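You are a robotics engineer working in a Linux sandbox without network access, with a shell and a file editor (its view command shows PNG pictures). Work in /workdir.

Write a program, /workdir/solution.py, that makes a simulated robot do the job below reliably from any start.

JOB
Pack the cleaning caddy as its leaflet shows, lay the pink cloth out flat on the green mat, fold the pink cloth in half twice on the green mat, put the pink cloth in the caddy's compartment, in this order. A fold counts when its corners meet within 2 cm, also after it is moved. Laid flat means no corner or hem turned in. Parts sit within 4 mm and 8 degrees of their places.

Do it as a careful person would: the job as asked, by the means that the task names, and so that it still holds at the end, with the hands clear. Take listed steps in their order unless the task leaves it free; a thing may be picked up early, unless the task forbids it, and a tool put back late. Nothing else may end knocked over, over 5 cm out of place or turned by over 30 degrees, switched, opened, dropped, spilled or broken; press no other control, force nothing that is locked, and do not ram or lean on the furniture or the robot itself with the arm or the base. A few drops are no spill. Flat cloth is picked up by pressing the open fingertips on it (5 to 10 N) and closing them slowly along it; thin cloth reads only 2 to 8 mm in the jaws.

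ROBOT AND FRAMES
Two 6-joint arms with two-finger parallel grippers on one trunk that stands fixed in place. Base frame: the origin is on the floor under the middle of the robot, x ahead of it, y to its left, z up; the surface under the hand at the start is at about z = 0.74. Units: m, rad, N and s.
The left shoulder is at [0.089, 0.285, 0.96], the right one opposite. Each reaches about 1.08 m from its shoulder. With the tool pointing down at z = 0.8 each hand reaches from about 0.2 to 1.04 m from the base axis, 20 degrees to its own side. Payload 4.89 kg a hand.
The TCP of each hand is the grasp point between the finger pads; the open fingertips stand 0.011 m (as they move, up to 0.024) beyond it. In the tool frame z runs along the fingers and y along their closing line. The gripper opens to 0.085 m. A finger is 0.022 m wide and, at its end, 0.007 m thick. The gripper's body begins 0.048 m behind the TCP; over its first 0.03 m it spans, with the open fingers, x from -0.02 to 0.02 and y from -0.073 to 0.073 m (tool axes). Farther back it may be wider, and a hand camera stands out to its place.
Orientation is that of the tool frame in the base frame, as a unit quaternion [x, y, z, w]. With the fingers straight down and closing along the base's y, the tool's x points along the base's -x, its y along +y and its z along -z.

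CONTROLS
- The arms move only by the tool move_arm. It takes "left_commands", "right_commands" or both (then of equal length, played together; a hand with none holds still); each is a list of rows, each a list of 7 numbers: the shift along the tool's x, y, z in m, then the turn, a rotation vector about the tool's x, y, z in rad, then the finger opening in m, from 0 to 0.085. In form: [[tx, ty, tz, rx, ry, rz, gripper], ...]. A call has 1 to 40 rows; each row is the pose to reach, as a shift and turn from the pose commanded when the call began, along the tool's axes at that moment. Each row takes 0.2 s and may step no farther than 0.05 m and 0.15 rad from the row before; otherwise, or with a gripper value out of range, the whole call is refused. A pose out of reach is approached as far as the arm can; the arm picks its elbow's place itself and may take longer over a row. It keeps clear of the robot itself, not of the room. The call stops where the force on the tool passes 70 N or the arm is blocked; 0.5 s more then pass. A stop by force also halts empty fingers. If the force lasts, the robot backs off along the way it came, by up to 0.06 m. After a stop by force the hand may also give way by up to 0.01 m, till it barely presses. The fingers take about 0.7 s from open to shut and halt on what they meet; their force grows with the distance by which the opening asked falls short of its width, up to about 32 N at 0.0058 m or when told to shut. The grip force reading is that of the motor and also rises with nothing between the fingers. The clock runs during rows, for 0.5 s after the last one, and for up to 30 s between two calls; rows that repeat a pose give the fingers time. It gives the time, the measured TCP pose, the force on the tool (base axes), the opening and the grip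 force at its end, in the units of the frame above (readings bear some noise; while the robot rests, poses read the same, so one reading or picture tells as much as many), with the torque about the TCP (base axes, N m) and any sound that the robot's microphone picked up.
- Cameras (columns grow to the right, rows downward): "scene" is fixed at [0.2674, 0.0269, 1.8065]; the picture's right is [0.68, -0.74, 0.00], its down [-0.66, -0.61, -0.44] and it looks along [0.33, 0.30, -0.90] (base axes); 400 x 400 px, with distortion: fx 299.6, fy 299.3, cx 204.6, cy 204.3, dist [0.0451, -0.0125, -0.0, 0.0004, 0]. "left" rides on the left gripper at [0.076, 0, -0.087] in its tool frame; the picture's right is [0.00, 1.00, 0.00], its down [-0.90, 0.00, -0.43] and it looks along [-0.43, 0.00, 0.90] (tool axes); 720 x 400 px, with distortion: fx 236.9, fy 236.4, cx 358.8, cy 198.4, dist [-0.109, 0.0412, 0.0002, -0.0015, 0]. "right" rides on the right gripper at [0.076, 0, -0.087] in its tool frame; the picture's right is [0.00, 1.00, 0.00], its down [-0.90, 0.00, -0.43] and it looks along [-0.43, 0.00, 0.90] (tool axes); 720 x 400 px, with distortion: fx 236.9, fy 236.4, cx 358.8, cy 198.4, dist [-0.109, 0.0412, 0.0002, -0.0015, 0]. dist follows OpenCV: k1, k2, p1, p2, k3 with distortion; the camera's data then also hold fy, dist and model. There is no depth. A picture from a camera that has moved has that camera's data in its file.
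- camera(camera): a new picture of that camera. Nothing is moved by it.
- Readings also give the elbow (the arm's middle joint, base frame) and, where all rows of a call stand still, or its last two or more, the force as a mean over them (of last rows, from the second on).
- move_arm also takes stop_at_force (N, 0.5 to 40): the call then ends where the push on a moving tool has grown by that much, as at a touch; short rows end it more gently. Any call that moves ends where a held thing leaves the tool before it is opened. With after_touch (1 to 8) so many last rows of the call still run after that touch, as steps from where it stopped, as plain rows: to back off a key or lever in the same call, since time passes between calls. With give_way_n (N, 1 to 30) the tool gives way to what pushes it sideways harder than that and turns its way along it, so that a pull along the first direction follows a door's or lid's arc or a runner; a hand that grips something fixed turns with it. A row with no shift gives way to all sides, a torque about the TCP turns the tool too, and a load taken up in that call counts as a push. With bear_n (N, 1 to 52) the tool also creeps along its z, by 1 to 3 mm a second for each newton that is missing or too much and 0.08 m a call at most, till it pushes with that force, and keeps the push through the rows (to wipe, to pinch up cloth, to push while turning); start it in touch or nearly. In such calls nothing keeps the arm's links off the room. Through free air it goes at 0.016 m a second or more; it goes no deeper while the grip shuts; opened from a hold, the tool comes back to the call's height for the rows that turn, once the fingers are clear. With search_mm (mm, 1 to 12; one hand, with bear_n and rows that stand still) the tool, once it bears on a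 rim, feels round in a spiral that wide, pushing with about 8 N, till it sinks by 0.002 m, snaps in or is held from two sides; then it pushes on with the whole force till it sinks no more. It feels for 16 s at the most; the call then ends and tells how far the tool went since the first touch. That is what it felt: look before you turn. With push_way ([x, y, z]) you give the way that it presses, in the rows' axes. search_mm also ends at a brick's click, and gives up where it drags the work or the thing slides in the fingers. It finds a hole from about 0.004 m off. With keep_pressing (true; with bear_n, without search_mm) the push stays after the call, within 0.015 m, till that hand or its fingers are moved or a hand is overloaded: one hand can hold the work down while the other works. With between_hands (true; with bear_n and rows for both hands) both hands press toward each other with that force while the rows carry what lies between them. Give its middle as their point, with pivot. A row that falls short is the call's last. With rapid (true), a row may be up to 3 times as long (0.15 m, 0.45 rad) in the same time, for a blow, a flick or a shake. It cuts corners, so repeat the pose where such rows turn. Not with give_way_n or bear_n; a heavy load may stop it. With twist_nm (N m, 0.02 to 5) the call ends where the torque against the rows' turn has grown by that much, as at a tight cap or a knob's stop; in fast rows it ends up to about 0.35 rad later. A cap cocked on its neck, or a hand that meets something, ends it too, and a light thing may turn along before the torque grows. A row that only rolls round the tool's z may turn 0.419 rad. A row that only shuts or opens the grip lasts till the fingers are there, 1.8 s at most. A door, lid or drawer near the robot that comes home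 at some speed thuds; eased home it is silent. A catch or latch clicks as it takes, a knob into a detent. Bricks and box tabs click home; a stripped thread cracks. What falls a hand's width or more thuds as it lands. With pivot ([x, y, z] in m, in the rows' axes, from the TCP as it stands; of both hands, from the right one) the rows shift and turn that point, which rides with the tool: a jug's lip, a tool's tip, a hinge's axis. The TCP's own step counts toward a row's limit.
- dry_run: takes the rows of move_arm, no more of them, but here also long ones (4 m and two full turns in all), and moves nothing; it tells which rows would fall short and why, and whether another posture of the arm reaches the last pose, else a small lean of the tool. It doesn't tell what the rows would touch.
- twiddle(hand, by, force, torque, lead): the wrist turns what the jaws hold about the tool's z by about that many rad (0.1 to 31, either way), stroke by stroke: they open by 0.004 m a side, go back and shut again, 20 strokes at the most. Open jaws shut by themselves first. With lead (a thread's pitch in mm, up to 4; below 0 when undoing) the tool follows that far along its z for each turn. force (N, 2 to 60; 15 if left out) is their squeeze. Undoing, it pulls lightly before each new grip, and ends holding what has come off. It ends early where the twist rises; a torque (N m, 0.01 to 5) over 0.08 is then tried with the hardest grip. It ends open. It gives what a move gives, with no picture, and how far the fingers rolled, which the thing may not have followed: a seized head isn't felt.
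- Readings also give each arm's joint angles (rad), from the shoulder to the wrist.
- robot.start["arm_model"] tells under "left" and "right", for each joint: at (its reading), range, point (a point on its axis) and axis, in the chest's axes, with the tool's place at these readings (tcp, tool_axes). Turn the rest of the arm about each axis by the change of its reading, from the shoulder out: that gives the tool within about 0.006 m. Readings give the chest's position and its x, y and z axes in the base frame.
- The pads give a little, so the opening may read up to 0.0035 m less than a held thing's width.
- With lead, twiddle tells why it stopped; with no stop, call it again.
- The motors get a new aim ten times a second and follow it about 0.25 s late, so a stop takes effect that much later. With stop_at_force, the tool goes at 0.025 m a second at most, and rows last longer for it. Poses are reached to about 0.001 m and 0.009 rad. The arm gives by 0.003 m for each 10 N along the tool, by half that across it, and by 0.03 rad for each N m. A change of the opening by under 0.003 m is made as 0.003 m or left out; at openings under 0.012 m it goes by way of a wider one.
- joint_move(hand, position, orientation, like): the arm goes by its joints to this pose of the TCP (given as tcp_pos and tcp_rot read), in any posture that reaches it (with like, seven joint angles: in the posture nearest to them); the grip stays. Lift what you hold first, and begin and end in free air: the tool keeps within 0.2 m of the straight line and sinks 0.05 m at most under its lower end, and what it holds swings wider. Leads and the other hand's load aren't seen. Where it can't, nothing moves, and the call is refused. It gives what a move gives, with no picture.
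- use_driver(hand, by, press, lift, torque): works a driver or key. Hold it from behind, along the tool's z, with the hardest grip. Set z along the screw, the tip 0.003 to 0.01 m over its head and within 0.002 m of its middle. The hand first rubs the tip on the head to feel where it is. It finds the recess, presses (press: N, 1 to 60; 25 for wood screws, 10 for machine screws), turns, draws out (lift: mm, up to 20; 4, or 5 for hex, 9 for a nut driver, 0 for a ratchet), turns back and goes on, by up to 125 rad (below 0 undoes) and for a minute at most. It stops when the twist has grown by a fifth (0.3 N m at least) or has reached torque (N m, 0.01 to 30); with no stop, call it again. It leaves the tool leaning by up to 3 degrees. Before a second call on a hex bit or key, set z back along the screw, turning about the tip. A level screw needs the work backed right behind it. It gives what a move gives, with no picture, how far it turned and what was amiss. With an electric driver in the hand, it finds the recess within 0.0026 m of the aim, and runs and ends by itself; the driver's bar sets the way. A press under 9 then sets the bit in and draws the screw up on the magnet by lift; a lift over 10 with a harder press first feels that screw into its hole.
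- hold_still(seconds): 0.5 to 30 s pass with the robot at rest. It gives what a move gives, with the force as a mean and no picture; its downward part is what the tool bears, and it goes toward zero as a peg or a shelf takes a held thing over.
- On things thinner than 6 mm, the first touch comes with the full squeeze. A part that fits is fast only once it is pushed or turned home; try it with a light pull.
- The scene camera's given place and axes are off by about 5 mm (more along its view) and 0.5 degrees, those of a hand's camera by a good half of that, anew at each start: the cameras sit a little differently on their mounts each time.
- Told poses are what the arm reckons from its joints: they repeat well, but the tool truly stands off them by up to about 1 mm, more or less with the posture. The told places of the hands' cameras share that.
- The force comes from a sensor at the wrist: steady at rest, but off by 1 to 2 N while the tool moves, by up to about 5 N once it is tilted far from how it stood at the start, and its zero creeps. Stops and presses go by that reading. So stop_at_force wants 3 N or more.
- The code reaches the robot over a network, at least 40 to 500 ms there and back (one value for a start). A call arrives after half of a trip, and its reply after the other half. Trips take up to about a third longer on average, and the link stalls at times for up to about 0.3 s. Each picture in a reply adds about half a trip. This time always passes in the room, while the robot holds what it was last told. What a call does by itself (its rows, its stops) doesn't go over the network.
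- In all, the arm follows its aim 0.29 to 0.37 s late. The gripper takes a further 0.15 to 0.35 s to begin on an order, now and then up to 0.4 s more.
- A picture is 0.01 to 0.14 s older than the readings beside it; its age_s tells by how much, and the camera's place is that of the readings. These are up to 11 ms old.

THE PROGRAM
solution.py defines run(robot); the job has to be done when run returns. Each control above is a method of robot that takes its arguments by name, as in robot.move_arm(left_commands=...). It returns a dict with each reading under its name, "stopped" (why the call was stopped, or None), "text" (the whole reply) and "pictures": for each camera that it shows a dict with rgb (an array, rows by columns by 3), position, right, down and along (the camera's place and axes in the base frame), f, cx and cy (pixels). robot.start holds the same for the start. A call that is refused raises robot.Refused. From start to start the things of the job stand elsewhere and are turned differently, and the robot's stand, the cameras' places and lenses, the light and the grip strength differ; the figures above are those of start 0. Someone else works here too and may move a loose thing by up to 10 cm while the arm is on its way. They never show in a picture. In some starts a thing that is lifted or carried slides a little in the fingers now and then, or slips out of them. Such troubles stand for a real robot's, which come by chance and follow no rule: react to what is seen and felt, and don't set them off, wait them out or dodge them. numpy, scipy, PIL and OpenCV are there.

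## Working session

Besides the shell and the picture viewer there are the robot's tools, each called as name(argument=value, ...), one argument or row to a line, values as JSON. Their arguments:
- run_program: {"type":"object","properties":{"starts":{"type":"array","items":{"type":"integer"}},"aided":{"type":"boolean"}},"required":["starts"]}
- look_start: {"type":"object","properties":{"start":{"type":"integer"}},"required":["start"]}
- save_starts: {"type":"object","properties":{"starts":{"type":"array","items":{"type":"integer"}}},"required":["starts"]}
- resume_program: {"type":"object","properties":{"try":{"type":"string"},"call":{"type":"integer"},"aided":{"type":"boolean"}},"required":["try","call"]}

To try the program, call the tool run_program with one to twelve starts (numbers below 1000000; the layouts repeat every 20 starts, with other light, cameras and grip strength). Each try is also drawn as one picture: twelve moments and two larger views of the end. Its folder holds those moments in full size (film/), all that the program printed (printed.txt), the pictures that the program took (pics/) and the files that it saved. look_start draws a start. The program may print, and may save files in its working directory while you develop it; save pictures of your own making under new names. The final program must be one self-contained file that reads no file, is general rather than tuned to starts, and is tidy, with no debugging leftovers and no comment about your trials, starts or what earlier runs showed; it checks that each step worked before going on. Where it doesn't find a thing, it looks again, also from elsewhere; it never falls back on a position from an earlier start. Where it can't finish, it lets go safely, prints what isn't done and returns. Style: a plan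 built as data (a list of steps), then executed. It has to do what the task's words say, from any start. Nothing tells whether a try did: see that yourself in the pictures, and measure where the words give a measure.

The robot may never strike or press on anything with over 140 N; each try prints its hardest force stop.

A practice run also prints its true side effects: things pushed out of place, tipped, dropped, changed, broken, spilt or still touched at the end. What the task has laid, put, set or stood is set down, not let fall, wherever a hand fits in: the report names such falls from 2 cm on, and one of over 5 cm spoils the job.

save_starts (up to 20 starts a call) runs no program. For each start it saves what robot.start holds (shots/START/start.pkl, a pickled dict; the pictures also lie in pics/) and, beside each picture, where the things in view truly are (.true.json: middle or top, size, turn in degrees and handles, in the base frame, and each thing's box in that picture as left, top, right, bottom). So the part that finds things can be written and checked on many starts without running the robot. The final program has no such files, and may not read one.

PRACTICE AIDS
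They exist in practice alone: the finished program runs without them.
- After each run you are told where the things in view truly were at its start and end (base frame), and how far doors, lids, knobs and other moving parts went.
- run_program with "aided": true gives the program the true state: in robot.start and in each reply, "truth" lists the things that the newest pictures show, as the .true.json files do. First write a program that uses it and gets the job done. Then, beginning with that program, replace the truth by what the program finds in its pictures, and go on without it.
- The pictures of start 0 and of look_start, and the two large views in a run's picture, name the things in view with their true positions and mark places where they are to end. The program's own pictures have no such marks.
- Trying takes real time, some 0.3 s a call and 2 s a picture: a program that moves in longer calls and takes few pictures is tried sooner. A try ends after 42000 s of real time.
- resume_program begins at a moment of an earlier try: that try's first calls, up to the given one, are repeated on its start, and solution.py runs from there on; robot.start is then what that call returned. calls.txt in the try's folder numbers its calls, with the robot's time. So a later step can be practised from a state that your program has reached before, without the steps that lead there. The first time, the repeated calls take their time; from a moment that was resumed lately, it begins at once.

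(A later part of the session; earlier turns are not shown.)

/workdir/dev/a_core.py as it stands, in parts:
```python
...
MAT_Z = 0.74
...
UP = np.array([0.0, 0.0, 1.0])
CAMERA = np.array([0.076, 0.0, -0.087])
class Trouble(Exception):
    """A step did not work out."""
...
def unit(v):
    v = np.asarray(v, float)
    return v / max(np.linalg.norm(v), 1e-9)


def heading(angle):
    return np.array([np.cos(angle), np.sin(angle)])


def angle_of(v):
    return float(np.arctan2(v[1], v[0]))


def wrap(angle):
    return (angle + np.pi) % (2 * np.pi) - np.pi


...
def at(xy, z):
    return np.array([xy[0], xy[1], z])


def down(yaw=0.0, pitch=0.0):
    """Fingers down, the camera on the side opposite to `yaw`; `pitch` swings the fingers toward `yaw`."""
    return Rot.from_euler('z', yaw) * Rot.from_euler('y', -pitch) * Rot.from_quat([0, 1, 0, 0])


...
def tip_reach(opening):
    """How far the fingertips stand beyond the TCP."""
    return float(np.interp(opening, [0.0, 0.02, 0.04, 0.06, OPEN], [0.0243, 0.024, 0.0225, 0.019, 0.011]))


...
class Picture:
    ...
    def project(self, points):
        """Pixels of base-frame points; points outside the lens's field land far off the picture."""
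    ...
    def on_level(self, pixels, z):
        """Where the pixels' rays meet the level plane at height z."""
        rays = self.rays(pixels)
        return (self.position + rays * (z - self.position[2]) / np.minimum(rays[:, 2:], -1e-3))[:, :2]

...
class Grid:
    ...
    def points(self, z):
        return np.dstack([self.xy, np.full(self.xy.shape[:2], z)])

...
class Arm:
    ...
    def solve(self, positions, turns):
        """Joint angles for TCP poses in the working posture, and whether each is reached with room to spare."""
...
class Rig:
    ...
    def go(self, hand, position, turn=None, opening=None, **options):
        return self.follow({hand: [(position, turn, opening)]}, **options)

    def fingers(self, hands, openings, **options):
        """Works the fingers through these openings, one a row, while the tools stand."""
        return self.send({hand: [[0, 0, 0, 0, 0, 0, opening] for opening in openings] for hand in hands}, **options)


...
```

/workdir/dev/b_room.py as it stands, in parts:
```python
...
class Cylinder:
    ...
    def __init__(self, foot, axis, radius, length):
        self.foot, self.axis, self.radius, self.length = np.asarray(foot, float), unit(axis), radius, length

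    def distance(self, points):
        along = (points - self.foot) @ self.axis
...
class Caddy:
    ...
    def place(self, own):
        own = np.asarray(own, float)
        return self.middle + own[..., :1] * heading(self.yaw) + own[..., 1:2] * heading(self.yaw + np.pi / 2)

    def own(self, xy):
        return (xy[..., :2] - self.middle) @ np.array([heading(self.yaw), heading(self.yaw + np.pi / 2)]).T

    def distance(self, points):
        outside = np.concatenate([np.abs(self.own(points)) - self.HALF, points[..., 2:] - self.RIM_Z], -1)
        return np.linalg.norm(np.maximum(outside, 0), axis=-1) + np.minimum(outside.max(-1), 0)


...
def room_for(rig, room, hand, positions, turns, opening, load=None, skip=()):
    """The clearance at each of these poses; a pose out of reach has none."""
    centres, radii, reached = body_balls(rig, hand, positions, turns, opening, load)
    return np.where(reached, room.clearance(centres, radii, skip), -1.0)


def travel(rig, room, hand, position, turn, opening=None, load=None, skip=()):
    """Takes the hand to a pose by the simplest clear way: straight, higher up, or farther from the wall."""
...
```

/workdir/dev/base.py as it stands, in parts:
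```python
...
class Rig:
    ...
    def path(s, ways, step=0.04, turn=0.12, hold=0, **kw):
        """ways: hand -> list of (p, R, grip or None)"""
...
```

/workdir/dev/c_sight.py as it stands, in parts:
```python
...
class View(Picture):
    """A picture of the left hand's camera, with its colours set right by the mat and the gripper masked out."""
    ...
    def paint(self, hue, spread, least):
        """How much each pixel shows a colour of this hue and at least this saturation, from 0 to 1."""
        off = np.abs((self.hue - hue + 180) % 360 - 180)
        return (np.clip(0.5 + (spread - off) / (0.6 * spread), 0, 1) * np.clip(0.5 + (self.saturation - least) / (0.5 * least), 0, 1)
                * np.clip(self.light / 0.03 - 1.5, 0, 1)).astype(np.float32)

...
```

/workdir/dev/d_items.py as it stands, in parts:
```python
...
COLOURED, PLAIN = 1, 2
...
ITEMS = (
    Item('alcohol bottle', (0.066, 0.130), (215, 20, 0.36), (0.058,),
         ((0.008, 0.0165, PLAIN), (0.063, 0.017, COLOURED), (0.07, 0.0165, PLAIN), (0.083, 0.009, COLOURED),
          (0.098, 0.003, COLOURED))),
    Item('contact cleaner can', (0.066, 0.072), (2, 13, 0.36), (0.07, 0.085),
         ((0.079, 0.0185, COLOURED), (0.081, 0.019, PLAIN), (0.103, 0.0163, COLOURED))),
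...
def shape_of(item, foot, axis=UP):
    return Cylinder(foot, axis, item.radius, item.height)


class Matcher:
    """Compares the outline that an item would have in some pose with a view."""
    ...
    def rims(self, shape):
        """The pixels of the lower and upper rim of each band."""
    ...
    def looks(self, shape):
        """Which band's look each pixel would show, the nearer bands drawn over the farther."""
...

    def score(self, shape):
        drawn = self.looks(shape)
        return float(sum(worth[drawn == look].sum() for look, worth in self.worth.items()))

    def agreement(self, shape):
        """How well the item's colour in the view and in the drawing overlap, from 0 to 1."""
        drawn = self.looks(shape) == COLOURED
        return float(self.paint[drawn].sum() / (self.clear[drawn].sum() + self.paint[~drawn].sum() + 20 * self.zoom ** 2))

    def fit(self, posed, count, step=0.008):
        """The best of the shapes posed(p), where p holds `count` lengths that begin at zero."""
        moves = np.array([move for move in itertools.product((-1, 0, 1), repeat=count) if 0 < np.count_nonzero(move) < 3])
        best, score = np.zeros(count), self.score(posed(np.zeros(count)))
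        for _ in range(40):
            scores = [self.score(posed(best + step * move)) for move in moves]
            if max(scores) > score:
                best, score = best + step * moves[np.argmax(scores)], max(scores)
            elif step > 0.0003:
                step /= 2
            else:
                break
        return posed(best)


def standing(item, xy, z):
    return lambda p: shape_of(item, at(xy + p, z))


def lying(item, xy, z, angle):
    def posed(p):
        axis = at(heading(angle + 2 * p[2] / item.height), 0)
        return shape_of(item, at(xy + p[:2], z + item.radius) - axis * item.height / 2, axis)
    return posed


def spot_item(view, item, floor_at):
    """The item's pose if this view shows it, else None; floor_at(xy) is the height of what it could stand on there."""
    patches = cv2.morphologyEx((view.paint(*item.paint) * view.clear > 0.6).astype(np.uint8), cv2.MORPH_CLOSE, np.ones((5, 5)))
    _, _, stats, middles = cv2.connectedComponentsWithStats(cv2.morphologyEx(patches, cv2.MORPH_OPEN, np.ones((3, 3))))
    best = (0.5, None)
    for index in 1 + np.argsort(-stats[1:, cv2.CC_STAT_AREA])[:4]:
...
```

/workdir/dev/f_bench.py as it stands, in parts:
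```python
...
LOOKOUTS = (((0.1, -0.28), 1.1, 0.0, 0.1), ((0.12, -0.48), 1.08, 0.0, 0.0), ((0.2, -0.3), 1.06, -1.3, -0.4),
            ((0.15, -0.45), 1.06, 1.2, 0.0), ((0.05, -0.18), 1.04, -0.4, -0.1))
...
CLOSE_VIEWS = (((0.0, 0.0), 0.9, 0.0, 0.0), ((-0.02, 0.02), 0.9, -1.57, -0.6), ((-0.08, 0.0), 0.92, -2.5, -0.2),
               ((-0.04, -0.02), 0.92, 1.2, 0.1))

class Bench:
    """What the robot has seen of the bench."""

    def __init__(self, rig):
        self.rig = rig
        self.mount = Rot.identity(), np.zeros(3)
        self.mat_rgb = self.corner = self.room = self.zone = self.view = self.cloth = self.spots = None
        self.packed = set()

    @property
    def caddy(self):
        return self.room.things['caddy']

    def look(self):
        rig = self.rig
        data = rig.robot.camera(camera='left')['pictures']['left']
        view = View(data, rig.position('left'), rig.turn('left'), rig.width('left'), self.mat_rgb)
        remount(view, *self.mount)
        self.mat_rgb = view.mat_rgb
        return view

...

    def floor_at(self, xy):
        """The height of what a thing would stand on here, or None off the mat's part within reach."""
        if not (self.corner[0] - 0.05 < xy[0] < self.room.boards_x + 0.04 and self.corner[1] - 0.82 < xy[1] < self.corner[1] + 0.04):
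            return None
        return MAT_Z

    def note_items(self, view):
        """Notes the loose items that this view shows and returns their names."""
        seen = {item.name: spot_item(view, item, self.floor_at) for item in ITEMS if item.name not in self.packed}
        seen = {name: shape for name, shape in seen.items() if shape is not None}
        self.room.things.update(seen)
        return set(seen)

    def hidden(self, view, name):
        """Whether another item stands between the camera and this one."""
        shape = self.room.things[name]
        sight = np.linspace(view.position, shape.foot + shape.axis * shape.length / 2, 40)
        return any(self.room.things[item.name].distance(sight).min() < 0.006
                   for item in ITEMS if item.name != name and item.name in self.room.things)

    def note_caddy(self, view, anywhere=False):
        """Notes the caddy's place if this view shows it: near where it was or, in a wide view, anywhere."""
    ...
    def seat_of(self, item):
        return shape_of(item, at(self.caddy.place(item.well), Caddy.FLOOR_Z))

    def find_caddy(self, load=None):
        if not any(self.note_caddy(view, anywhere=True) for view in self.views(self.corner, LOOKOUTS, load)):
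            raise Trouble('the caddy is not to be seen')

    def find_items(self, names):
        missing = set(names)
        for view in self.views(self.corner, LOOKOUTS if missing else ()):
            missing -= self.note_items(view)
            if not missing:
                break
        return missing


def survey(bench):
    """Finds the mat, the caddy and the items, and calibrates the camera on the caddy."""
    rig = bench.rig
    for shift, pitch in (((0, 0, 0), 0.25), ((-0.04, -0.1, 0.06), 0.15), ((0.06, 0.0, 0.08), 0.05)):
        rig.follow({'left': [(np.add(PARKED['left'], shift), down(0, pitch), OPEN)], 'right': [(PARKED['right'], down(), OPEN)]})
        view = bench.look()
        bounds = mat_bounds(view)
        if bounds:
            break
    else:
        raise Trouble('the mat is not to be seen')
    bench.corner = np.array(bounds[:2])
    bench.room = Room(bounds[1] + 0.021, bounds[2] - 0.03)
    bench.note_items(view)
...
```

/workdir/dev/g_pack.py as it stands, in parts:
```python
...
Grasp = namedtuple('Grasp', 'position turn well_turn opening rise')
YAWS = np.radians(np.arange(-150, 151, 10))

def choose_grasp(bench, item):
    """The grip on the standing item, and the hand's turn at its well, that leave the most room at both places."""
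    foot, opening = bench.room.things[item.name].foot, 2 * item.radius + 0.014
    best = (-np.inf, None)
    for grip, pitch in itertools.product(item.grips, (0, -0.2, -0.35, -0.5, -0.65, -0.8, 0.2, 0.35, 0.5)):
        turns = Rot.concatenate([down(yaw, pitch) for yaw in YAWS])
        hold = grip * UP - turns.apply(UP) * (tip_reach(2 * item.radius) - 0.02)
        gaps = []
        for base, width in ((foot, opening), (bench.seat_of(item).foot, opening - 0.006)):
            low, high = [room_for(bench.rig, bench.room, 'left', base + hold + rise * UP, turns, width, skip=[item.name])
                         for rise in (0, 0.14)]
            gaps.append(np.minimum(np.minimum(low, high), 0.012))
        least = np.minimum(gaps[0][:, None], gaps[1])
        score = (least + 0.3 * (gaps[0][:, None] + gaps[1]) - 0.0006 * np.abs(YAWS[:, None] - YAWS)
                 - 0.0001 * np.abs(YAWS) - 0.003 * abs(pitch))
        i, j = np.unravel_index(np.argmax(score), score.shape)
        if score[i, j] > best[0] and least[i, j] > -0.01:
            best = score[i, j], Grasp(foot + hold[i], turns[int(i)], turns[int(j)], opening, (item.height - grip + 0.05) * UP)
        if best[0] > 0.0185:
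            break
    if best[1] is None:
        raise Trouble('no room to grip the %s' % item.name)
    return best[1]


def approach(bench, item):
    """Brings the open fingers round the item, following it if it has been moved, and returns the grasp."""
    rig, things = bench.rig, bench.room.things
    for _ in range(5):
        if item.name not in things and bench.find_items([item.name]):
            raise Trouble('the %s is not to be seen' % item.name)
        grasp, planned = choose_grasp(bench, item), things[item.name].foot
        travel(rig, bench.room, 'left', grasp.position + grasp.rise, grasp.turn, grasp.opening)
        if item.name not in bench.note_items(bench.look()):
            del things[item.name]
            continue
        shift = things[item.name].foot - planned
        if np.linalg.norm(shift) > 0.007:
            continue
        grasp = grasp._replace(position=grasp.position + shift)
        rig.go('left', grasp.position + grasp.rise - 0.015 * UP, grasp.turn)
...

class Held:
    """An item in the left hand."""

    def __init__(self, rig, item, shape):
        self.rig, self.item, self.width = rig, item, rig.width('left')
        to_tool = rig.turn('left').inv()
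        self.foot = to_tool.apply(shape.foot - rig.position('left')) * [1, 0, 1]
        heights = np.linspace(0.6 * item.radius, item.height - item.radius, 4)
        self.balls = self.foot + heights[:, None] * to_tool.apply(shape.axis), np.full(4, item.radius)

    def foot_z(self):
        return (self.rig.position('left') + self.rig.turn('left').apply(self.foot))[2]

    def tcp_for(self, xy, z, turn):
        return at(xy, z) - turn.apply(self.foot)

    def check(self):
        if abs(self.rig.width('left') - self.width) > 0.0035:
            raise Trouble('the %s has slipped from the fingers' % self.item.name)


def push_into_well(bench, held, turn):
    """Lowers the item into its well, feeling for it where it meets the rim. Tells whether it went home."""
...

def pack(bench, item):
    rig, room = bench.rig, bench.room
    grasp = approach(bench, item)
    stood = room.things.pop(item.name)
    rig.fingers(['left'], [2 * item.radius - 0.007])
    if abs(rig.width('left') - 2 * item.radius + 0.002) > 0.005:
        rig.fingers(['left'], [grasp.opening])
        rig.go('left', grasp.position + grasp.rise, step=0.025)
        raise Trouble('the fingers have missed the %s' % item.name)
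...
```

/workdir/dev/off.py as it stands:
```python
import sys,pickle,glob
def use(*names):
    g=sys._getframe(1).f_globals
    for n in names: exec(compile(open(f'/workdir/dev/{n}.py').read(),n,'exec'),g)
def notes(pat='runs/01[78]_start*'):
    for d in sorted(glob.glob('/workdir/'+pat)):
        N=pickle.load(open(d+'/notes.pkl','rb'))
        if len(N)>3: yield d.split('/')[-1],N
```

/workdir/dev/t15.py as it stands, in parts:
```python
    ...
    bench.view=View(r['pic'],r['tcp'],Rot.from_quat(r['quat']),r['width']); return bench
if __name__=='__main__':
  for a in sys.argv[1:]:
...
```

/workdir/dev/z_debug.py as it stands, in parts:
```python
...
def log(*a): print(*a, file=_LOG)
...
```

View /workdir/my/a.png

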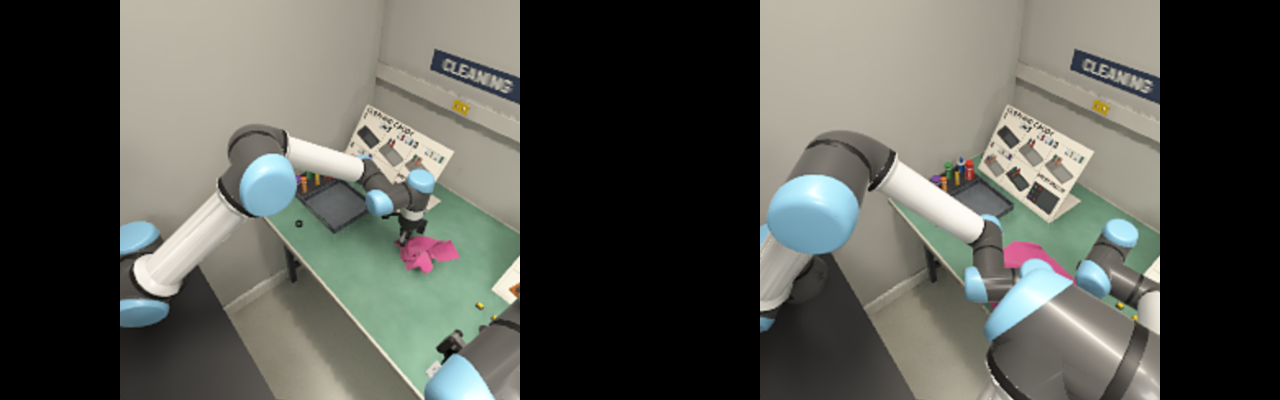

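```bash
cd /workdir; mkdir -p dev/v3; cp dev/[a-j]_*.py dev/z_debug.py dev/v3/; python3 - <<'EOF'
import re
def sub(f,a,b,n=1):
    s=open(f).read(); assert s.count(a)>=1,(f,a); open(f,'w').write(s.replace(a,b,n))
f='dev/d_items.py'; s=open(f).read()
i=s.index("    def score(self, shape):")
s=s[:i]+'''    def score(self, shape):
        drawn = self.looks(shape)
        return float(sum(worth[drawn == look].sum() for look, worth in self.worth.items())) / self.zoom ** 2

    def agreement(self, shape):
        """How well the item's colour in the view and in the drawing overlap, from 0 to 1."""
        drawn = self.looks(shape) == COLOURED
        return float(self.paint[drawn].sum() / (self.clear[drawn].sum() + self.paint[~drawn].sum() + 20 * self.zoom ** 2))


def best_pose(views, item, posed, count, step=0.008, finest=0.0003):
    """The shape posed(p) that fits the views best, after its score; p holds `count` lengths that begin at zero."""
    matchers = [Matcher(view, item, posed(np.zeros(count))) for view in views]

    def score(p):
        return sum(matcher.score(posed(p)) for matcher in matchers)

    moves = np.array([move for move in itertools.product((-1, 0, 1), repeat=count) if 0 < np.count_nonzero(move) < 3])
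    best, top = np.zeros(count), score(np.zeros(count))
    for _ in range(40):
        scores = [score(best + step * move) for move in moves]
        if max(scores) > top:
            best, top = best + step * moves[np.argmax(scores)], max(scores)
        elif step > finest:
            step /= 2
        else:
            break
    return top, posed(best)


def agreement(view, item, shape):
    return Matcher(view, item, shape).agreement(shape)


def refit(view, item, shape, step=0.008):
    """How well the item fits the view when standing near this place, and where it stands then."""
    _, fitted = best_pose([view], item, lambda p: shape_of(item, shape.foot + at(p, 0)), 2, step)
    return agreement(view, item, fitted), fitted


def patches_of(view, item):
    """The largest patches of the item's colour: each one's middle pixel, and where on the bench that is, roughly."""
    patches = cv2.morphologyEx((view.paint(*item.paint) * view.clear > 0.6).astype(np.uint8), cv2.MORPH_CLOSE, np.ones((5, 5)))
    _, _, stats, middles = cv2.connectedComponentsWithStats(cv2.morphologyEx(patches, cv2.MORPH_OPEN, np.ones((3, 3))))
    for index in 1 + np.argsort(-stats[1:, cv2.CC_STAT_AREA])[:4]:
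        xy = view.on_level(middles[index], MAT_Z + item.height / 2)[0]
        scale = view.focal[0] / np.linalg.norm(at(xy, MAT_Z + item.height / 2) - view.position)
        if stats[index, cv2.CC_STAT_AREA] > (0.009 * scale) ** 2:
            yield middles[index], xy


def spot_item(view, item, on_bench):
    """The item's shape if this view shows it standing on the mat, else None."""
    best = (0.5, None)
    for _, xy in patches_of(view, item):
        if on_bench(xy) and best[0] <= 0.75:
            best = max(best, refit(view, item, shape_of(item, at(xy, MAT_Z))), key=lambda pair: pair[0])
    return best[1]


def tumbled(item, middle, axis):
    """Shapes near this one, shifted by three lengths and tipped by two more if they are given."""
    first = unit(np.cross(axis, [0.6, 0.7, 0.3]))
    tips = np.array([first, np.cross(axis, first)]) * 2 / item.height

    def posed(p):
        tipped = unit(axis + p[3:] @ tips[:len(p) - 3])
        return shape_of(item, middle + p[:3] - tipped * item.height / 2, tipped)
    return posed


def spot_fallen(views, item, near):
    """The item's shape, however it rests, from close views of the place `near`; None if they do not show it."""
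    sights = [(view, next((pixel for pixel, xy in patches_of(view, item) if np.linalg.norm(xy - near) < 0.09), None)) for view in views]
    views, rays = [view for view, pixel in sights if pixel is not None], [view.rays(pixel)[0] for view, pixel in sights if pixel is not None]
    if len(views) < 2:
        return None
    across = [np.eye(3) - np.outer(unit(ray), unit(ray)) for ray in rays]
    middle = np.linalg.solve(sum(across), sum(matrix @ view.position for matrix, view in zip(across, views)))
    axes = [UP] + [at(heading(angle), 0) for angle in np.arange(8) * np.pi / 8]
    _, shape = max((best_pose(views, item, tumbled(item, middle, axis), 3, finest=0.004) for axis in axes), key=lambda fit: fit[0])
    _, shape = best_pose(views, item, tumbled(item, shape.middle, shape.axis), 5, finest=0.002)
    fits = [best_pose(views, item, tumbled(item, shape.middle + slide * shape.axis, end * shape.axis), 5, 0.002)
            for end in (1, -1) for slide in (-0.012, 0, 0.012)]
    log('   fits', [round(fit[0]) for fit in fits])
    _, shape = max(fits, key=lambda fit: fit[0])
    if shape.axis[2] > 0.97 or abs(shape.axis[2]) < 0.1:
        _, shape = best_pose(views, item, tumbled(item, shape.middle, UP if shape.axis[2] > 0.5 else unit(at(shape.axis, 0))), 3, 0.001)
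    log('   agreements', [round(agreement(view, item, shape), 2) for view in views])
    return shape if max(agreement(view, item, shape) for view in views) > 0.55 else None
'''
open(f,'w').write(s)
sub('dev/b_room.py',"""self.radius, self.length = np.asarray(foot, float), unit(axis), radius, length
""","""self.radius, self.length = np.asarray(foot, float), unit(axis), radius, length
        self.middle = self.foot + self.axis * length / 2
""")
sub('dev/b_room.py',"""        return np.linalg.norm(np.maximum(outside, 0), axis=-1) + np.minimum(outside.max(-1), 0)
""","""        hollow = np.minimum(self.COMPARTMENT_HALF - np.abs(self.own(points) - self.COMPARTMENT).max(-1), points[..., 2] - self.FLOOR_Z + 0.004)
        return np.maximum(np.linalg.norm(np.maximum(outside, 0), axis=-1) + np.minimum(outside.max(-1), 0), hollow)
""")
f='dev/f_bench.py'
sub(f,'''    def floor_at(self, xy):
        """The height of what a thing would stand on here, or None off the mat's part within reach."""
        if not (self.corner[0] - 0.05 < xy[0] < self.room.boards_x + 0.04 and self.corner[1] - 0.82 < xy[1] < self.corner[1] + 0.04):
            return None
        return MAT_Z
''','''    def within_reach(self, xy):
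        return self.corner[0] - 0.05 < xy[0] < self.room.boards_x + 0.04 and self.corner[1] - 0.82 < xy[1] < self.corner[1] + 0.04
''')
sub(f,"spot_item(view, item, self.floor_at)","spot_item(view, item, self.within_reach)")
sub(f,"def note_items(self, view):","def note_items(self, view, but=None):")
sub(f,"for item in ITEMS if item.name not in self.packed}","for item in ITEMS if item.name not in self.packed | {but}}")
sub(f,"shape.foot + shape.axis * shape.length / 2, 40","shape.middle, 40")
sub(f,"""        self.packed = set()
""","""        self.packed, self.tried = set(), set()
""")
sub(f,"""

class Bench:""","""
# Close views of an item that may have fallen: the same, from its place.
PEEKS = (((0.02, 0.0), 0.9, 0.0, 0.0), ((0.0, -0.11), 0.9, 0.0, 0.0), ((-0.08, 0.0), 0.9, 0.0, 0.25), ((0.0, 0.11), 0.9, 0.0, 0.0),
         ((-0.03, -0.08), 0.92, 1.2, 0.1), ((-0.12, -0.1), 0.94, 0.5, 0.3))


class Bench:""")
sub(f,"""        return missing

""","""        return missing

    def find_fallen(self, item):
        \"\"\"Notes the pose of an item that may have fallen over, or into the caddy.\"\"\"
        self.room.things.pop(item.name, None)
        for view in itertools.chain(self.views(self.corner, LOOKOUTS), self.views(self.caddy.middle, CLOSE_VIEWS)):
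            self.note_items(view, but=item.name)
            for near in [xy for _, xy in patches_of(view, item) if self.within_reach(xy)][:2]:
                shape = spot_fallen(list(itertools.islice(self.views(near, PEEKS), 3)), item, near)
                note_fallen(self, item, shape)
                if shape:
                    self.room.things[item.name] = shape
                    return
        raise Trouble('the %s is not to be seen' % item.name)

""")
f='dev/g_pack.py'; s=open(f).read()
i=s.index("def choose_grasp"); j=s.index("class Held")
s=s[:i]+'''def choose_grasp(bench, item):
    """The grip on the item, and the hand's turn that has it upright at its well, that leave the most room at both places."""
    shape, opening = bench.room.things[item.name], 2 * item.radius + 0.014
    slant = np.arccos(shape.axis[2])
    tipped = Rot.from_rotvec(slant * unit(np.cross(UP, shape.axis)))
    yaws = YAWS if slant < 0.2 else wrap(angle_of(shape.axis) + np.array([0, np.pi]))
    pitches = (0, -0.2, -0.35, -0.5, -0.65, -0.8, 0.2, 0.35, 0.5) if slant < 0.9 else (0.7, 0.8, 0.95, 0.55, -0.8, -0.95, -1.1)
    best = (-np.inf, None)
    for grip, pitch in itertools.product(item.grips, pitches):
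        lean = slant - abs(pitch)
        depth = 0.02 if slant < 0.9 else min((item.radius - 0.002 - 0.011 * np.sin(lean)) / np.cos(lean), 0.02)
        poses, gaps = [], []
        for foot, tip, angles, width in ((shape.foot, tipped, yaws, opening), (bench.seat_of(item).foot, Rot.identity(), YAWS, opening - 0.006)):
            turns = tip * Rot.concatenate([down(yaw, pitch) for yaw in angles])
            positions = foot + tip.apply(UP) * (grip - 0.02 + depth) - turns.apply(UP) * (tip_reach(2 * item.radius) - depth)
            low, high = [room_for(bench.rig, bench.room, 'left', positions + rise * UP, turns, width, skip=[item.name]) for rise in (0, 0.14)]
            poses.append((positions, turns))
            gaps.append(np.minimum(np.minimum(low, high), 0.012))
        least = np.minimum(gaps[0][:, None], gaps[1])
        score = (least + 0.3 * (gaps[0][:, None] + gaps[1]) - 0.0006 * np.abs(yaws[:, None] - YAWS)
                 - 0.0001 * np.abs(YAWS) - 0.003 * abs(pitch))
        i, j = np.unravel_index(np.argmax(score), score.shape)
        if score[i, j] > best[0] and least[i, j] > -0.01:
            (positions, turns), (_, well_turns) = poses
            best = score[i, j], Grasp(positions[i], turns[int(i)], well_turns[int(j)], opening, (item.height - grip + 0.07 - depth) * UP)
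        if best[0] > 0.0185:
            break
    if best[1] is None:
        raise Trouble('no room to grip the %s' % item.name)
    return best[1]


def reach_round(bench, item, grasp):
    """Lowers the open fingers round the item. Tells whether they got there and it is seen between them."""
    rig = bench.rig
    rig.go('left', grasp.position + grasp.rise - 0.015 * UP, grasp.turn)
    if not rig.go('left', grasp.position, grasp.turn, step=0.005, stop_at_force=8):
        view = bench.look()
        log('   between', round(agreement(view, item, bench.room.things[item.name]), 2))
        if bench.hidden(view, item.name) or agreement(view, item, bench.room.things[item.name]) > 0.5:
            return True
    rig.go('left', grasp.position + grasp.rise, grasp.turn, step=0.025)
    return False


def approach(bench, item):
    """Brings the open fingers round the standing item, following it if it has been moved, and returns the grasp."""
    things = bench.room.things
    for _ in range(3):
        if item.name not in things and bench.find_items([item.name]):
            break
        grasp, planned = choose_grasp(bench, item), things[item.name].foot
        travel(bench.rig, bench.room, 'left', grasp.position + grasp.rise, grasp.turn, grasp.opening)
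        if item.name not in bench.note_items(bench.look()):
            del things[item.name]
            continue
        shift = things[item.name].foot - planned
        grasp = grasp._replace(position=grasp.position + shift)
        if np.linalg.norm(shift) < 0.007 and reach_round(bench, item, grasp):
            return grasp
    raise Trouble('could not get the fingers round the %s' % item.name)


def approach_fallen(bench, item):
    """Brings the open fingers round the item, however it rests, and returns the grasp."""
    grasp = choose_grasp(bench, item)
    travel(bench.rig, bench.room, 'left', grasp.position + grasp.rise, grasp.turn, grasp.opening)
    if not reach_round(bench, item, grasp):
        raise Trouble('could not get the fingers round the %s' % item.name)
    return grasp


'''+s[j:]
i=s.index("def pack(bench")
s=s[:i]+'''def put_in_well(bench, item, grasp):
    """Grips the item that is between the fingers, carries it to its well and pushes it home."""
    rig, room = bench.rig, bench.room
    stood = room.things.pop(item.name)
    rig.fingers(['left'], [2 * item.radius - 0.007])
    if abs(rig.width('left') - 2 * item.radius + 0.002) > (0.005 if stood.axis[2] > 0.9 else 0.0065):
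        rig.fingers(['left'], [grasp.opening])
        rig.go('left', grasp.position + grasp.rise, step=0.025)
        raise Trouble('the fingers have missed the %s' % item.name)
    held = Held(rig, item, stood)
    rig.go('left', grasp.position + 0.05 * UP, step=0.025)
    note_lifted(bench, item, held, grasp)
    held.check()

    def hover(z):
        position = held.tcp_for(bench.caddy.place(item.well), z, grasp.well_turn)
        travel(rig, room, 'left', position, grasp.well_turn, load=held.balls)
        held.check()

    hover(MAT_Z + 0.14)
    if not bench.note_caddy(bench.look()):
        if not any(bench.note_caddy(view) for view in bench.views(bench.caddy.middle, [((-0.03, 0.0), 1.0, 0.0, 0.0)], held.balls)):
            bench.find_caddy(held.balls)
        hover(MAT_Z + 0.14)
    seated = push_into_well(bench, held, grasp.well_turn)
    if not seated:
        rig.go('left', rig.position('left') + 0.05 * UP, step=0.025)
        travel(rig, room, 'left', grasp.position + 0.03 * UP, grasp.turn, load=held.balls)
        rig.go('left', grasp.position - 0.004 * UP, step=0.004, stop_at_force=4)
    rig.fingers(['left'], [grasp.opening - 0.006])
    rig.go('left', rig.position('left') + grasp.rise, step=0.025)
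    if not seated:
        raise Trouble('the %s does not go into its well' % item.name)
    seat = bench.seat_of(item)
    fit, shape = refit(bench.look(), item, seat, 0.002)
    log('   seated check', item.name, round(fit, 2), ((shape.foot - seat.foot) * 1000).round(1))
    if fit < 0.4 or np.linalg.norm(shape.foot - seat.foot) > 0.012:
        raise Trouble('the %s is not seen in its well' % item.name)


def pack(bench, item):
    """Packs one item. After a failed try it is sought anew, as it may have fallen anywhere, even into its well."""
    if item.name not in bench.tried:
        bench.tried.add(item.name)
        put_in_well(bench, item, approach(bench, item))
    else:
        bench.find_caddy()
        bench.find_fallen(item)
        shape = bench.room.things[item.name]
        if shape.axis[2] < 0.97 or np.linalg.norm(shape.foot - bench.seat_of(item).foot) > 0.006:
            put_in_well(bench, item, approach_fallen(bench, item))
    bench.packed.add(item.name)
    bench.room.things[item.name] = bench.seat_of(item)
'''
open(f,'w').write(s)
EOF
ls runs/022_start222/pics | head -60 | tr '\n' ' '; cat runs/022_start222/pics/$(ls runs/022_start222/pics | grep json | sed -n 20p); grep -nE 'TROUBLE|== pack| pic ' runs/022_start222/log.txt | head -90 | cut -d: -f2 | cut -c1-60 | tr '\n' ';'
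```

```text
000_left.json 000_left.png 000_right.json 000_right.png 000_scene.json 000_scene.png 002_left.json 002_left.png 004_left.json 004_left.png 007_left.json 007_left.png 009_left.json 009_left.png 012_left.json 012_left.png 016_left.json 016_left.png 019_left.json 019_left.png 023_left.json 023_left.png 028_left.json 028_left.png 030_left.json 030_left.png 038_left.json 038_left.png 041_left.json 041_left.png 044_left.json 044_left.png 049_left.json 049_left.png 053_left.json 053_left.png 056_left.json 056_left.png 058_left.json 058_left.png 061_left.json 061_left.png 063_left.json 063_left.png 066_left.json 066_left.png 068_left.json 068_left.png 071_left.json 071_left.png 073_left.json 073_left.png 076_left.json 076_left.png 078_left.json 078_left.png 081_left.json 081_left.png 083_left.json 083_left.png {"position": [0.6465, 0.3696, 1.17], "right": [0.9634, 0.268, -0.0034], "down": [0.2679, -0.9624, 0.0439], "along": [0.0085, -0.0433, -0.9991], "f": 236.9, "cx": 358.8, "cy": 198.4, "fy": 236.4, "dist": [-0.109, 0.0412, 0.0002, -0.0015, 0], "model": "radial", "age_s": 0.084}#2 pic left;#4 pic left;#6 pic left;#8 pic left;#10 pic left;#13 pic left;== pack alcohol bottle;#15 pic left;#18 pic left;#22 pic left;#24 pic left;#30 pic left;== pack contact cleaner can;#32 pic left;#35 pic left;#39 pic left;TROUBLE stopped in row 15 (left hand);== pack contact cleaner can;#42 pic left;#44 pic left;#46 pic left;#48 pic left;#50 pic left;#52 pic left;#54 pic left;#56 pic left;#58 pic left;#60 pic left;#62 pic left;#64 pic left;#66 pic left;#68 pic left;#70 pic left;#72 pic left;#74 pic left;#76 pic left;#78 pic left;#80 pic left;#82 pic left;#84 pic left;#86 pic left;#88 pic left;#90 pic left;#92 pic left;#94 pic left;#96 pic left;#98 pic left;#100 pic left;TROUBLE could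 not get the fingers round the contact cleaner ;== pack contact cleaner can;#102 pic left;#104 pic left;#106 pic left;#108 pic left;#110 pic left;#112 pic left;#114 pic left;#116 pic left;#118 pic left;#120 pic left;#122 pic left;#124 pic left;#126 pic left;#128 pic left;#130 pic left;#132 pic left;#134 pic left;#136 pic left;#138 pic left;#140 pic left;#142 pic left;#144 pic left;#146 pic left;#148 pic left;#150 pic left;#152 pic left;#154 pic left;#156 pic left;#158 pic left;#160 pic left;TROUBLE could not get the fingers round the contact cleaner ;== pack swab tube;#162 pic left;#165 pic left;#169 pic left;#175 pic left;== pack flux pen;#177 pic left;#180 pic left;#184 pic left;
```

```bash
cd /workdir; cat > dev/t23.py <<'EOF'
import sys,os,json,time; sys.path.insert(0,'/workdir/dev')
from off import *
use('a_core','b_room','c_sight','d_items')
log=print
def load(f,opening=0.085):
    d=json.load(open(f[:-4]+'.json')); d['rgb']=cv2.imread(f)[:,:,::-1].copy()
    A=np.array([d['right'],d['down'],d['along']]).T; B=np.array([[0,1,0],[-0.9,0,-0.43],[-0.43,0,0.9]]).T
    turn=Rot.from_matrix(A@np.linalg.inv(B)); return View(d,np.array(d['position'])-turn.apply(CAMERA),turn,opening)
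def overlay(views,item,shape,size=260):
    ims=[]
    for v in views:
        im=(np.clip(v.colour*1.3,0,1)*255).astype(np.uint8)[:,:,::-1].copy(); c=v.project(shape.middle); k=3
        M=np.array([[k,0,size/2-k*c[0]],[0,k,size/2-k*c[1]]]); im=cv2.warpAffine(im,M,(size,size),flags=cv2.INTER_CUBIC)
        for r in Matcher(v,item,shape).rims(shape): cv2.polylines(im,[cv2.convexHull((r*k+M[:,2]).astype(np.int32))],True,(255,255,255),1)
        ims.append(im)
    return np.hstack(ims)
if __name__=='__main__':
    d=sys.argv[1]; item=[i for i in ITEMS if sys.argv[2] in i.name][0]
    if len(sys.argv)==3:
        for f in sorted(glob.glob(d+'/pics/*_left.png')):
            v=load(f); print(f[-12:-9],v.position.round(2),[xy.round(2).tolist() for _,xy in patches_of(v,item)][:1])
    else:
        near=np.array(eval(sys.argv[3])); vs=[load(d+'/pics/%03d_left.png'%int(k)) for k in sys.argv[4:]]
        t=time.time(); s=spot_fallen(vs,item,near); print(s.middle.round(4),s.axis.round(3),time.time()-t); cv2.imwrite('/workdir/my/a.png',overlay(vs,item,s))
EOF
python3 dev/t23.py runs/022_start222 can | sed -n '14,22p;72,92p'; tail -5 runs/022_start222/printed.txt; grep -A8 '== pack grease' runs/022_start222/log.txt | cut -c1-120 | head -24
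```

```text
044 [0.52 0.18 0.92] [[0.55, 0.13]]
049 [0.76 0.55 1.06] [[0.83, 0.43]]
053 [0.47 0.35 1.18] [[0.64, 0.43]]
056 [0.5  0.15 1.17] [[0.64, 0.42]]
058 [0.65 0.37 1.17] [[0.65, 0.43]]
061 [0.58 0.11 1.15] [[0.65, 0.42]]
063 [0.45 0.48 1.14] [[0.64, 0.43]]
066 [0.61 0.47 1.  ] [[0.65, 0.43]]
068 [0.47 0.35 1.18] [[0.64, 0.43]]
186 [0.65 0.37 1.17] [[0.65, 0.43]]
188 [0.58 0.11 1.15] [[0.65, 0.42]]
190 [0.44 0.48 1.13] [[0.64, 0.43]]
193 [0.61 0.47 1.  ] [[0.64, 0.43]]
195 [0.5  0.57 1.  ] [[0.68, 0.44]]
198 [0.5  0.56 0.94] [[0.66, 0.45]]
202 [0.71 0.58 1.08] [[0.97, 0.36]]
209 [0.71 0.58 1.  ] [[0.96, 0.51]]
211 [0.51 0.42 1.02] [[0.6, 0.43]]
214 [0.51 0.42 0.93] [[0.61, 0.44]]
219 [0.68 0.54 1.07] [[0.65, 0.44]]
221 [0.6  0.44 1.09] [[0.64, 0.43]]
227 [0.68 0.54 1.02] [[0.65, 0.44]]
230 [0.52 0.28 0.95] [[0.64, 0.42]]
233 [0.52 0.28 0.91] [[0.66, 0.41]]
237 [0.47 0.35 1.18] [[0.64, 0.43]]
240 [0.56 0.34 0.96] [[0.64, 0.42]]
243 [0.56 0.34 0.91] [[0.66, 0.42]]
248 [0.47 0.35 1.18] [[0.64, 0.43]]
251 [0.56 0.34 0.96] [[0.64, 0.42]]
254 [0.56 0.34 0.91] [[0.66, 0.42]]
TROUBLE the grease pot has slipped from the fingers
TROUBLE the fingers have missed the grease pot
TROUBLE the fingers have missed the grease pot
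TROUBLE lay_flat the cloth does not come to lie flat
clock 827.6
== pack grease pot
#193 t=395.4 l[0.5303, 0.2849, 0.8395] F[0.7, 1.0, -0.1] w0.0580  (9s)
#194 pic left
#195 t=396.8 l[0.5305, 0.2852, 0.8253] F[0.2, 1.2, -0.7] w0.0580  (2s)
#196 t=398.7 l[0.5297, 0.2858, 0.7963] F[0.5, 1.5, -0.4] w0.0580 stop_at_force=8  (4s)
#197 pic left
#198 t=400.9 l[0.5296, 0.2858, 0.7964] F[0.5, 1.2, -0.1] w0.0432  (6s)
#199 t=402.2 l[0.5297, 0.2858, 0.8462] F[0.4, 1.1, -0.8] w0.0367 STOP stopped in row 2 (left hand): the held thing left 
TROUBLE the grease pot has slipped from the fingers
== pack grease pot
#200 t=408.8 l[0.5559, 0.3524, 1.1004] F[0.5, 0.5, -0.5] w0.0848  (16s)
#201 pic left
#202 t=416.6 l[0.565, 0.3485, 0.8397] F[0.9, 1.4, -0.2] w0.0580  (15s)
#203 pic left
#204 t=418.0 l[0.5678, 0.3452, 0.8254] F[0.3, 1.1, -0.4] w0.0580  (3s)
#205 t=420.0 l[0.5677, 0.3452, 0.7961] F[0.3, 1.2, -0.1] w0.0580 stop_at_force=8  (5s)
#206 pic left
#207 t=421.5 l[0.5677, 0.3452, 0.7961] F[0.3, 1.1, -0.1] w0.0367  (3s)
--
== pack grease pot
#210 t=430.8 l[0.5555, 0.3513, 1.1004] F[0.0, 0.4, -0.5] w0.0848  (15s)
#211 pic left
#212 t=438.6 l[0.5654, 0.3486, 0.8406] F[0.3, 0.8, -0.3] w0.0580  (17s)
#213 pic left
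```

```bash
cd /workdir; python3 dev/t23.py runs/022_start222 can "(0.64,0.43)" 066 230 240; cp my/a.png my/b.png; python3 dev/t23.py runs/022_start222 grease "(0.57,0.36)" 240 243 230 | cat; python3 - <<'EOF'
import cv2,numpy as np
a=cv2.imread('/workdir/my/b.png'); b=cv2.imread('/workdir/my/a.png'); w=max(a.shape[1],b.shape[1])
cv2.imwrite('/workdir/my/a.png',np.vstack([np.pad(x,((0,0),(0,w-x.shape[1]),(0,0))) for x in (a,b)]))
EOF
```

```text
   fits [9654, 9658, 9602, 10385, 10406, 10346]
   agreements [0.81, 0.88, 0.88]
[0.6531 0.4296 0.776 ] [-0.968  0.05   0.247] 6.395400524139404
   fits [2185, 2234, 2273, 1379, 1480, 1791]
   agreements [0.28, 0.28, 0.32]Traceback (most recent call last):
  File "/workdir/dev/t23.py", line 24, in <module>
    t=time.time(); s=spot_fallen(vs,item,near); print(s.middle.round(4),s.axis.round(3),time.time()-t); cv2.imwrite('/workdir/my/a.png',overlay(vs,item,s))
                                                      ^^^^^^^^
AttributeError: 'NoneType' object has no attribute 'middle'
```

View /workdir/my/a.png

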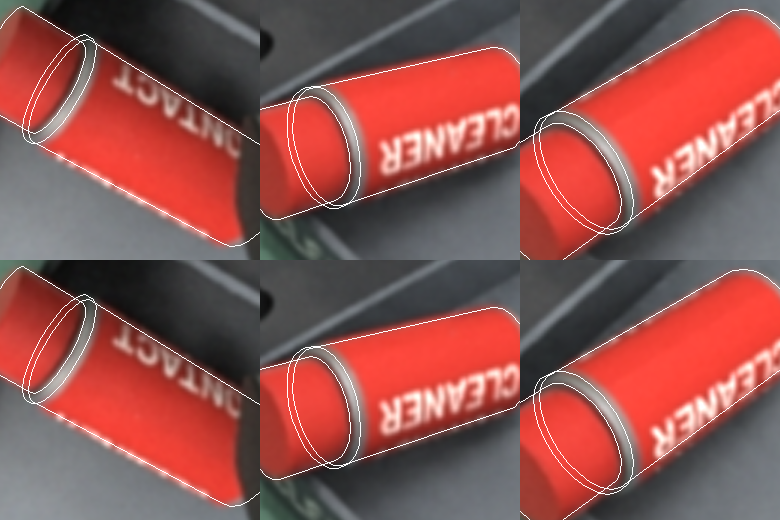

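```bash
cd /workdir; python3 - <<'EOF'
import sys; sys.path.insert(0,'dev'); sys.argv=['x']
from t23 import *
item=ITEMS[4]; ims=[]
for k in (240,243,230,237):
    v=load('runs/022_start222/pics/%03d_left.png'%k,0.058); im=v.rgb[:,:,::-1].copy(); p=(v.paint(*item.paint)*255).astype(np.uint8)
    print(k,[(px.round(),xy.round(3)) for px,xy in patches_of(v,item)])
    ims.append(np.hstack([im,cv2.merge([p,p,(255-v.clear*255).astype(np.uint8)//2+p//2])]))
cv2.imwrite('my/a.png',cv2.resize(np.vstack(ims[:2]),None,fx=0.9,fy=0.9))
EOF
```

```text
240 [(array([369., 284.]), array([0.564, 0.339])), (array([363., 249.]), array([0.581, 0.36 ])), (array([602.,  57.]), array([0.944, 0.282]))]
243 [(array([364., 283.]), array([0.563, 0.339])), (array([356., 237.]), array([0.581, 0.36 ])), (array([653.,   6.]), array([0.947, 0.281]))]
230 [(array([361., 273.]), array([0.532, 0.286])), (array([615.,  44.]), array([0.948, 0.289]))]
237 [(array([356., 122.]), array([0.568, 0.35 ])), (array([ 28., 141.]), array([ 0.597, -0.254])), (array([332., 266.]), array([0.924, 0.287])), (array([389., 276.]), array([0.959, 0.432]))]
```

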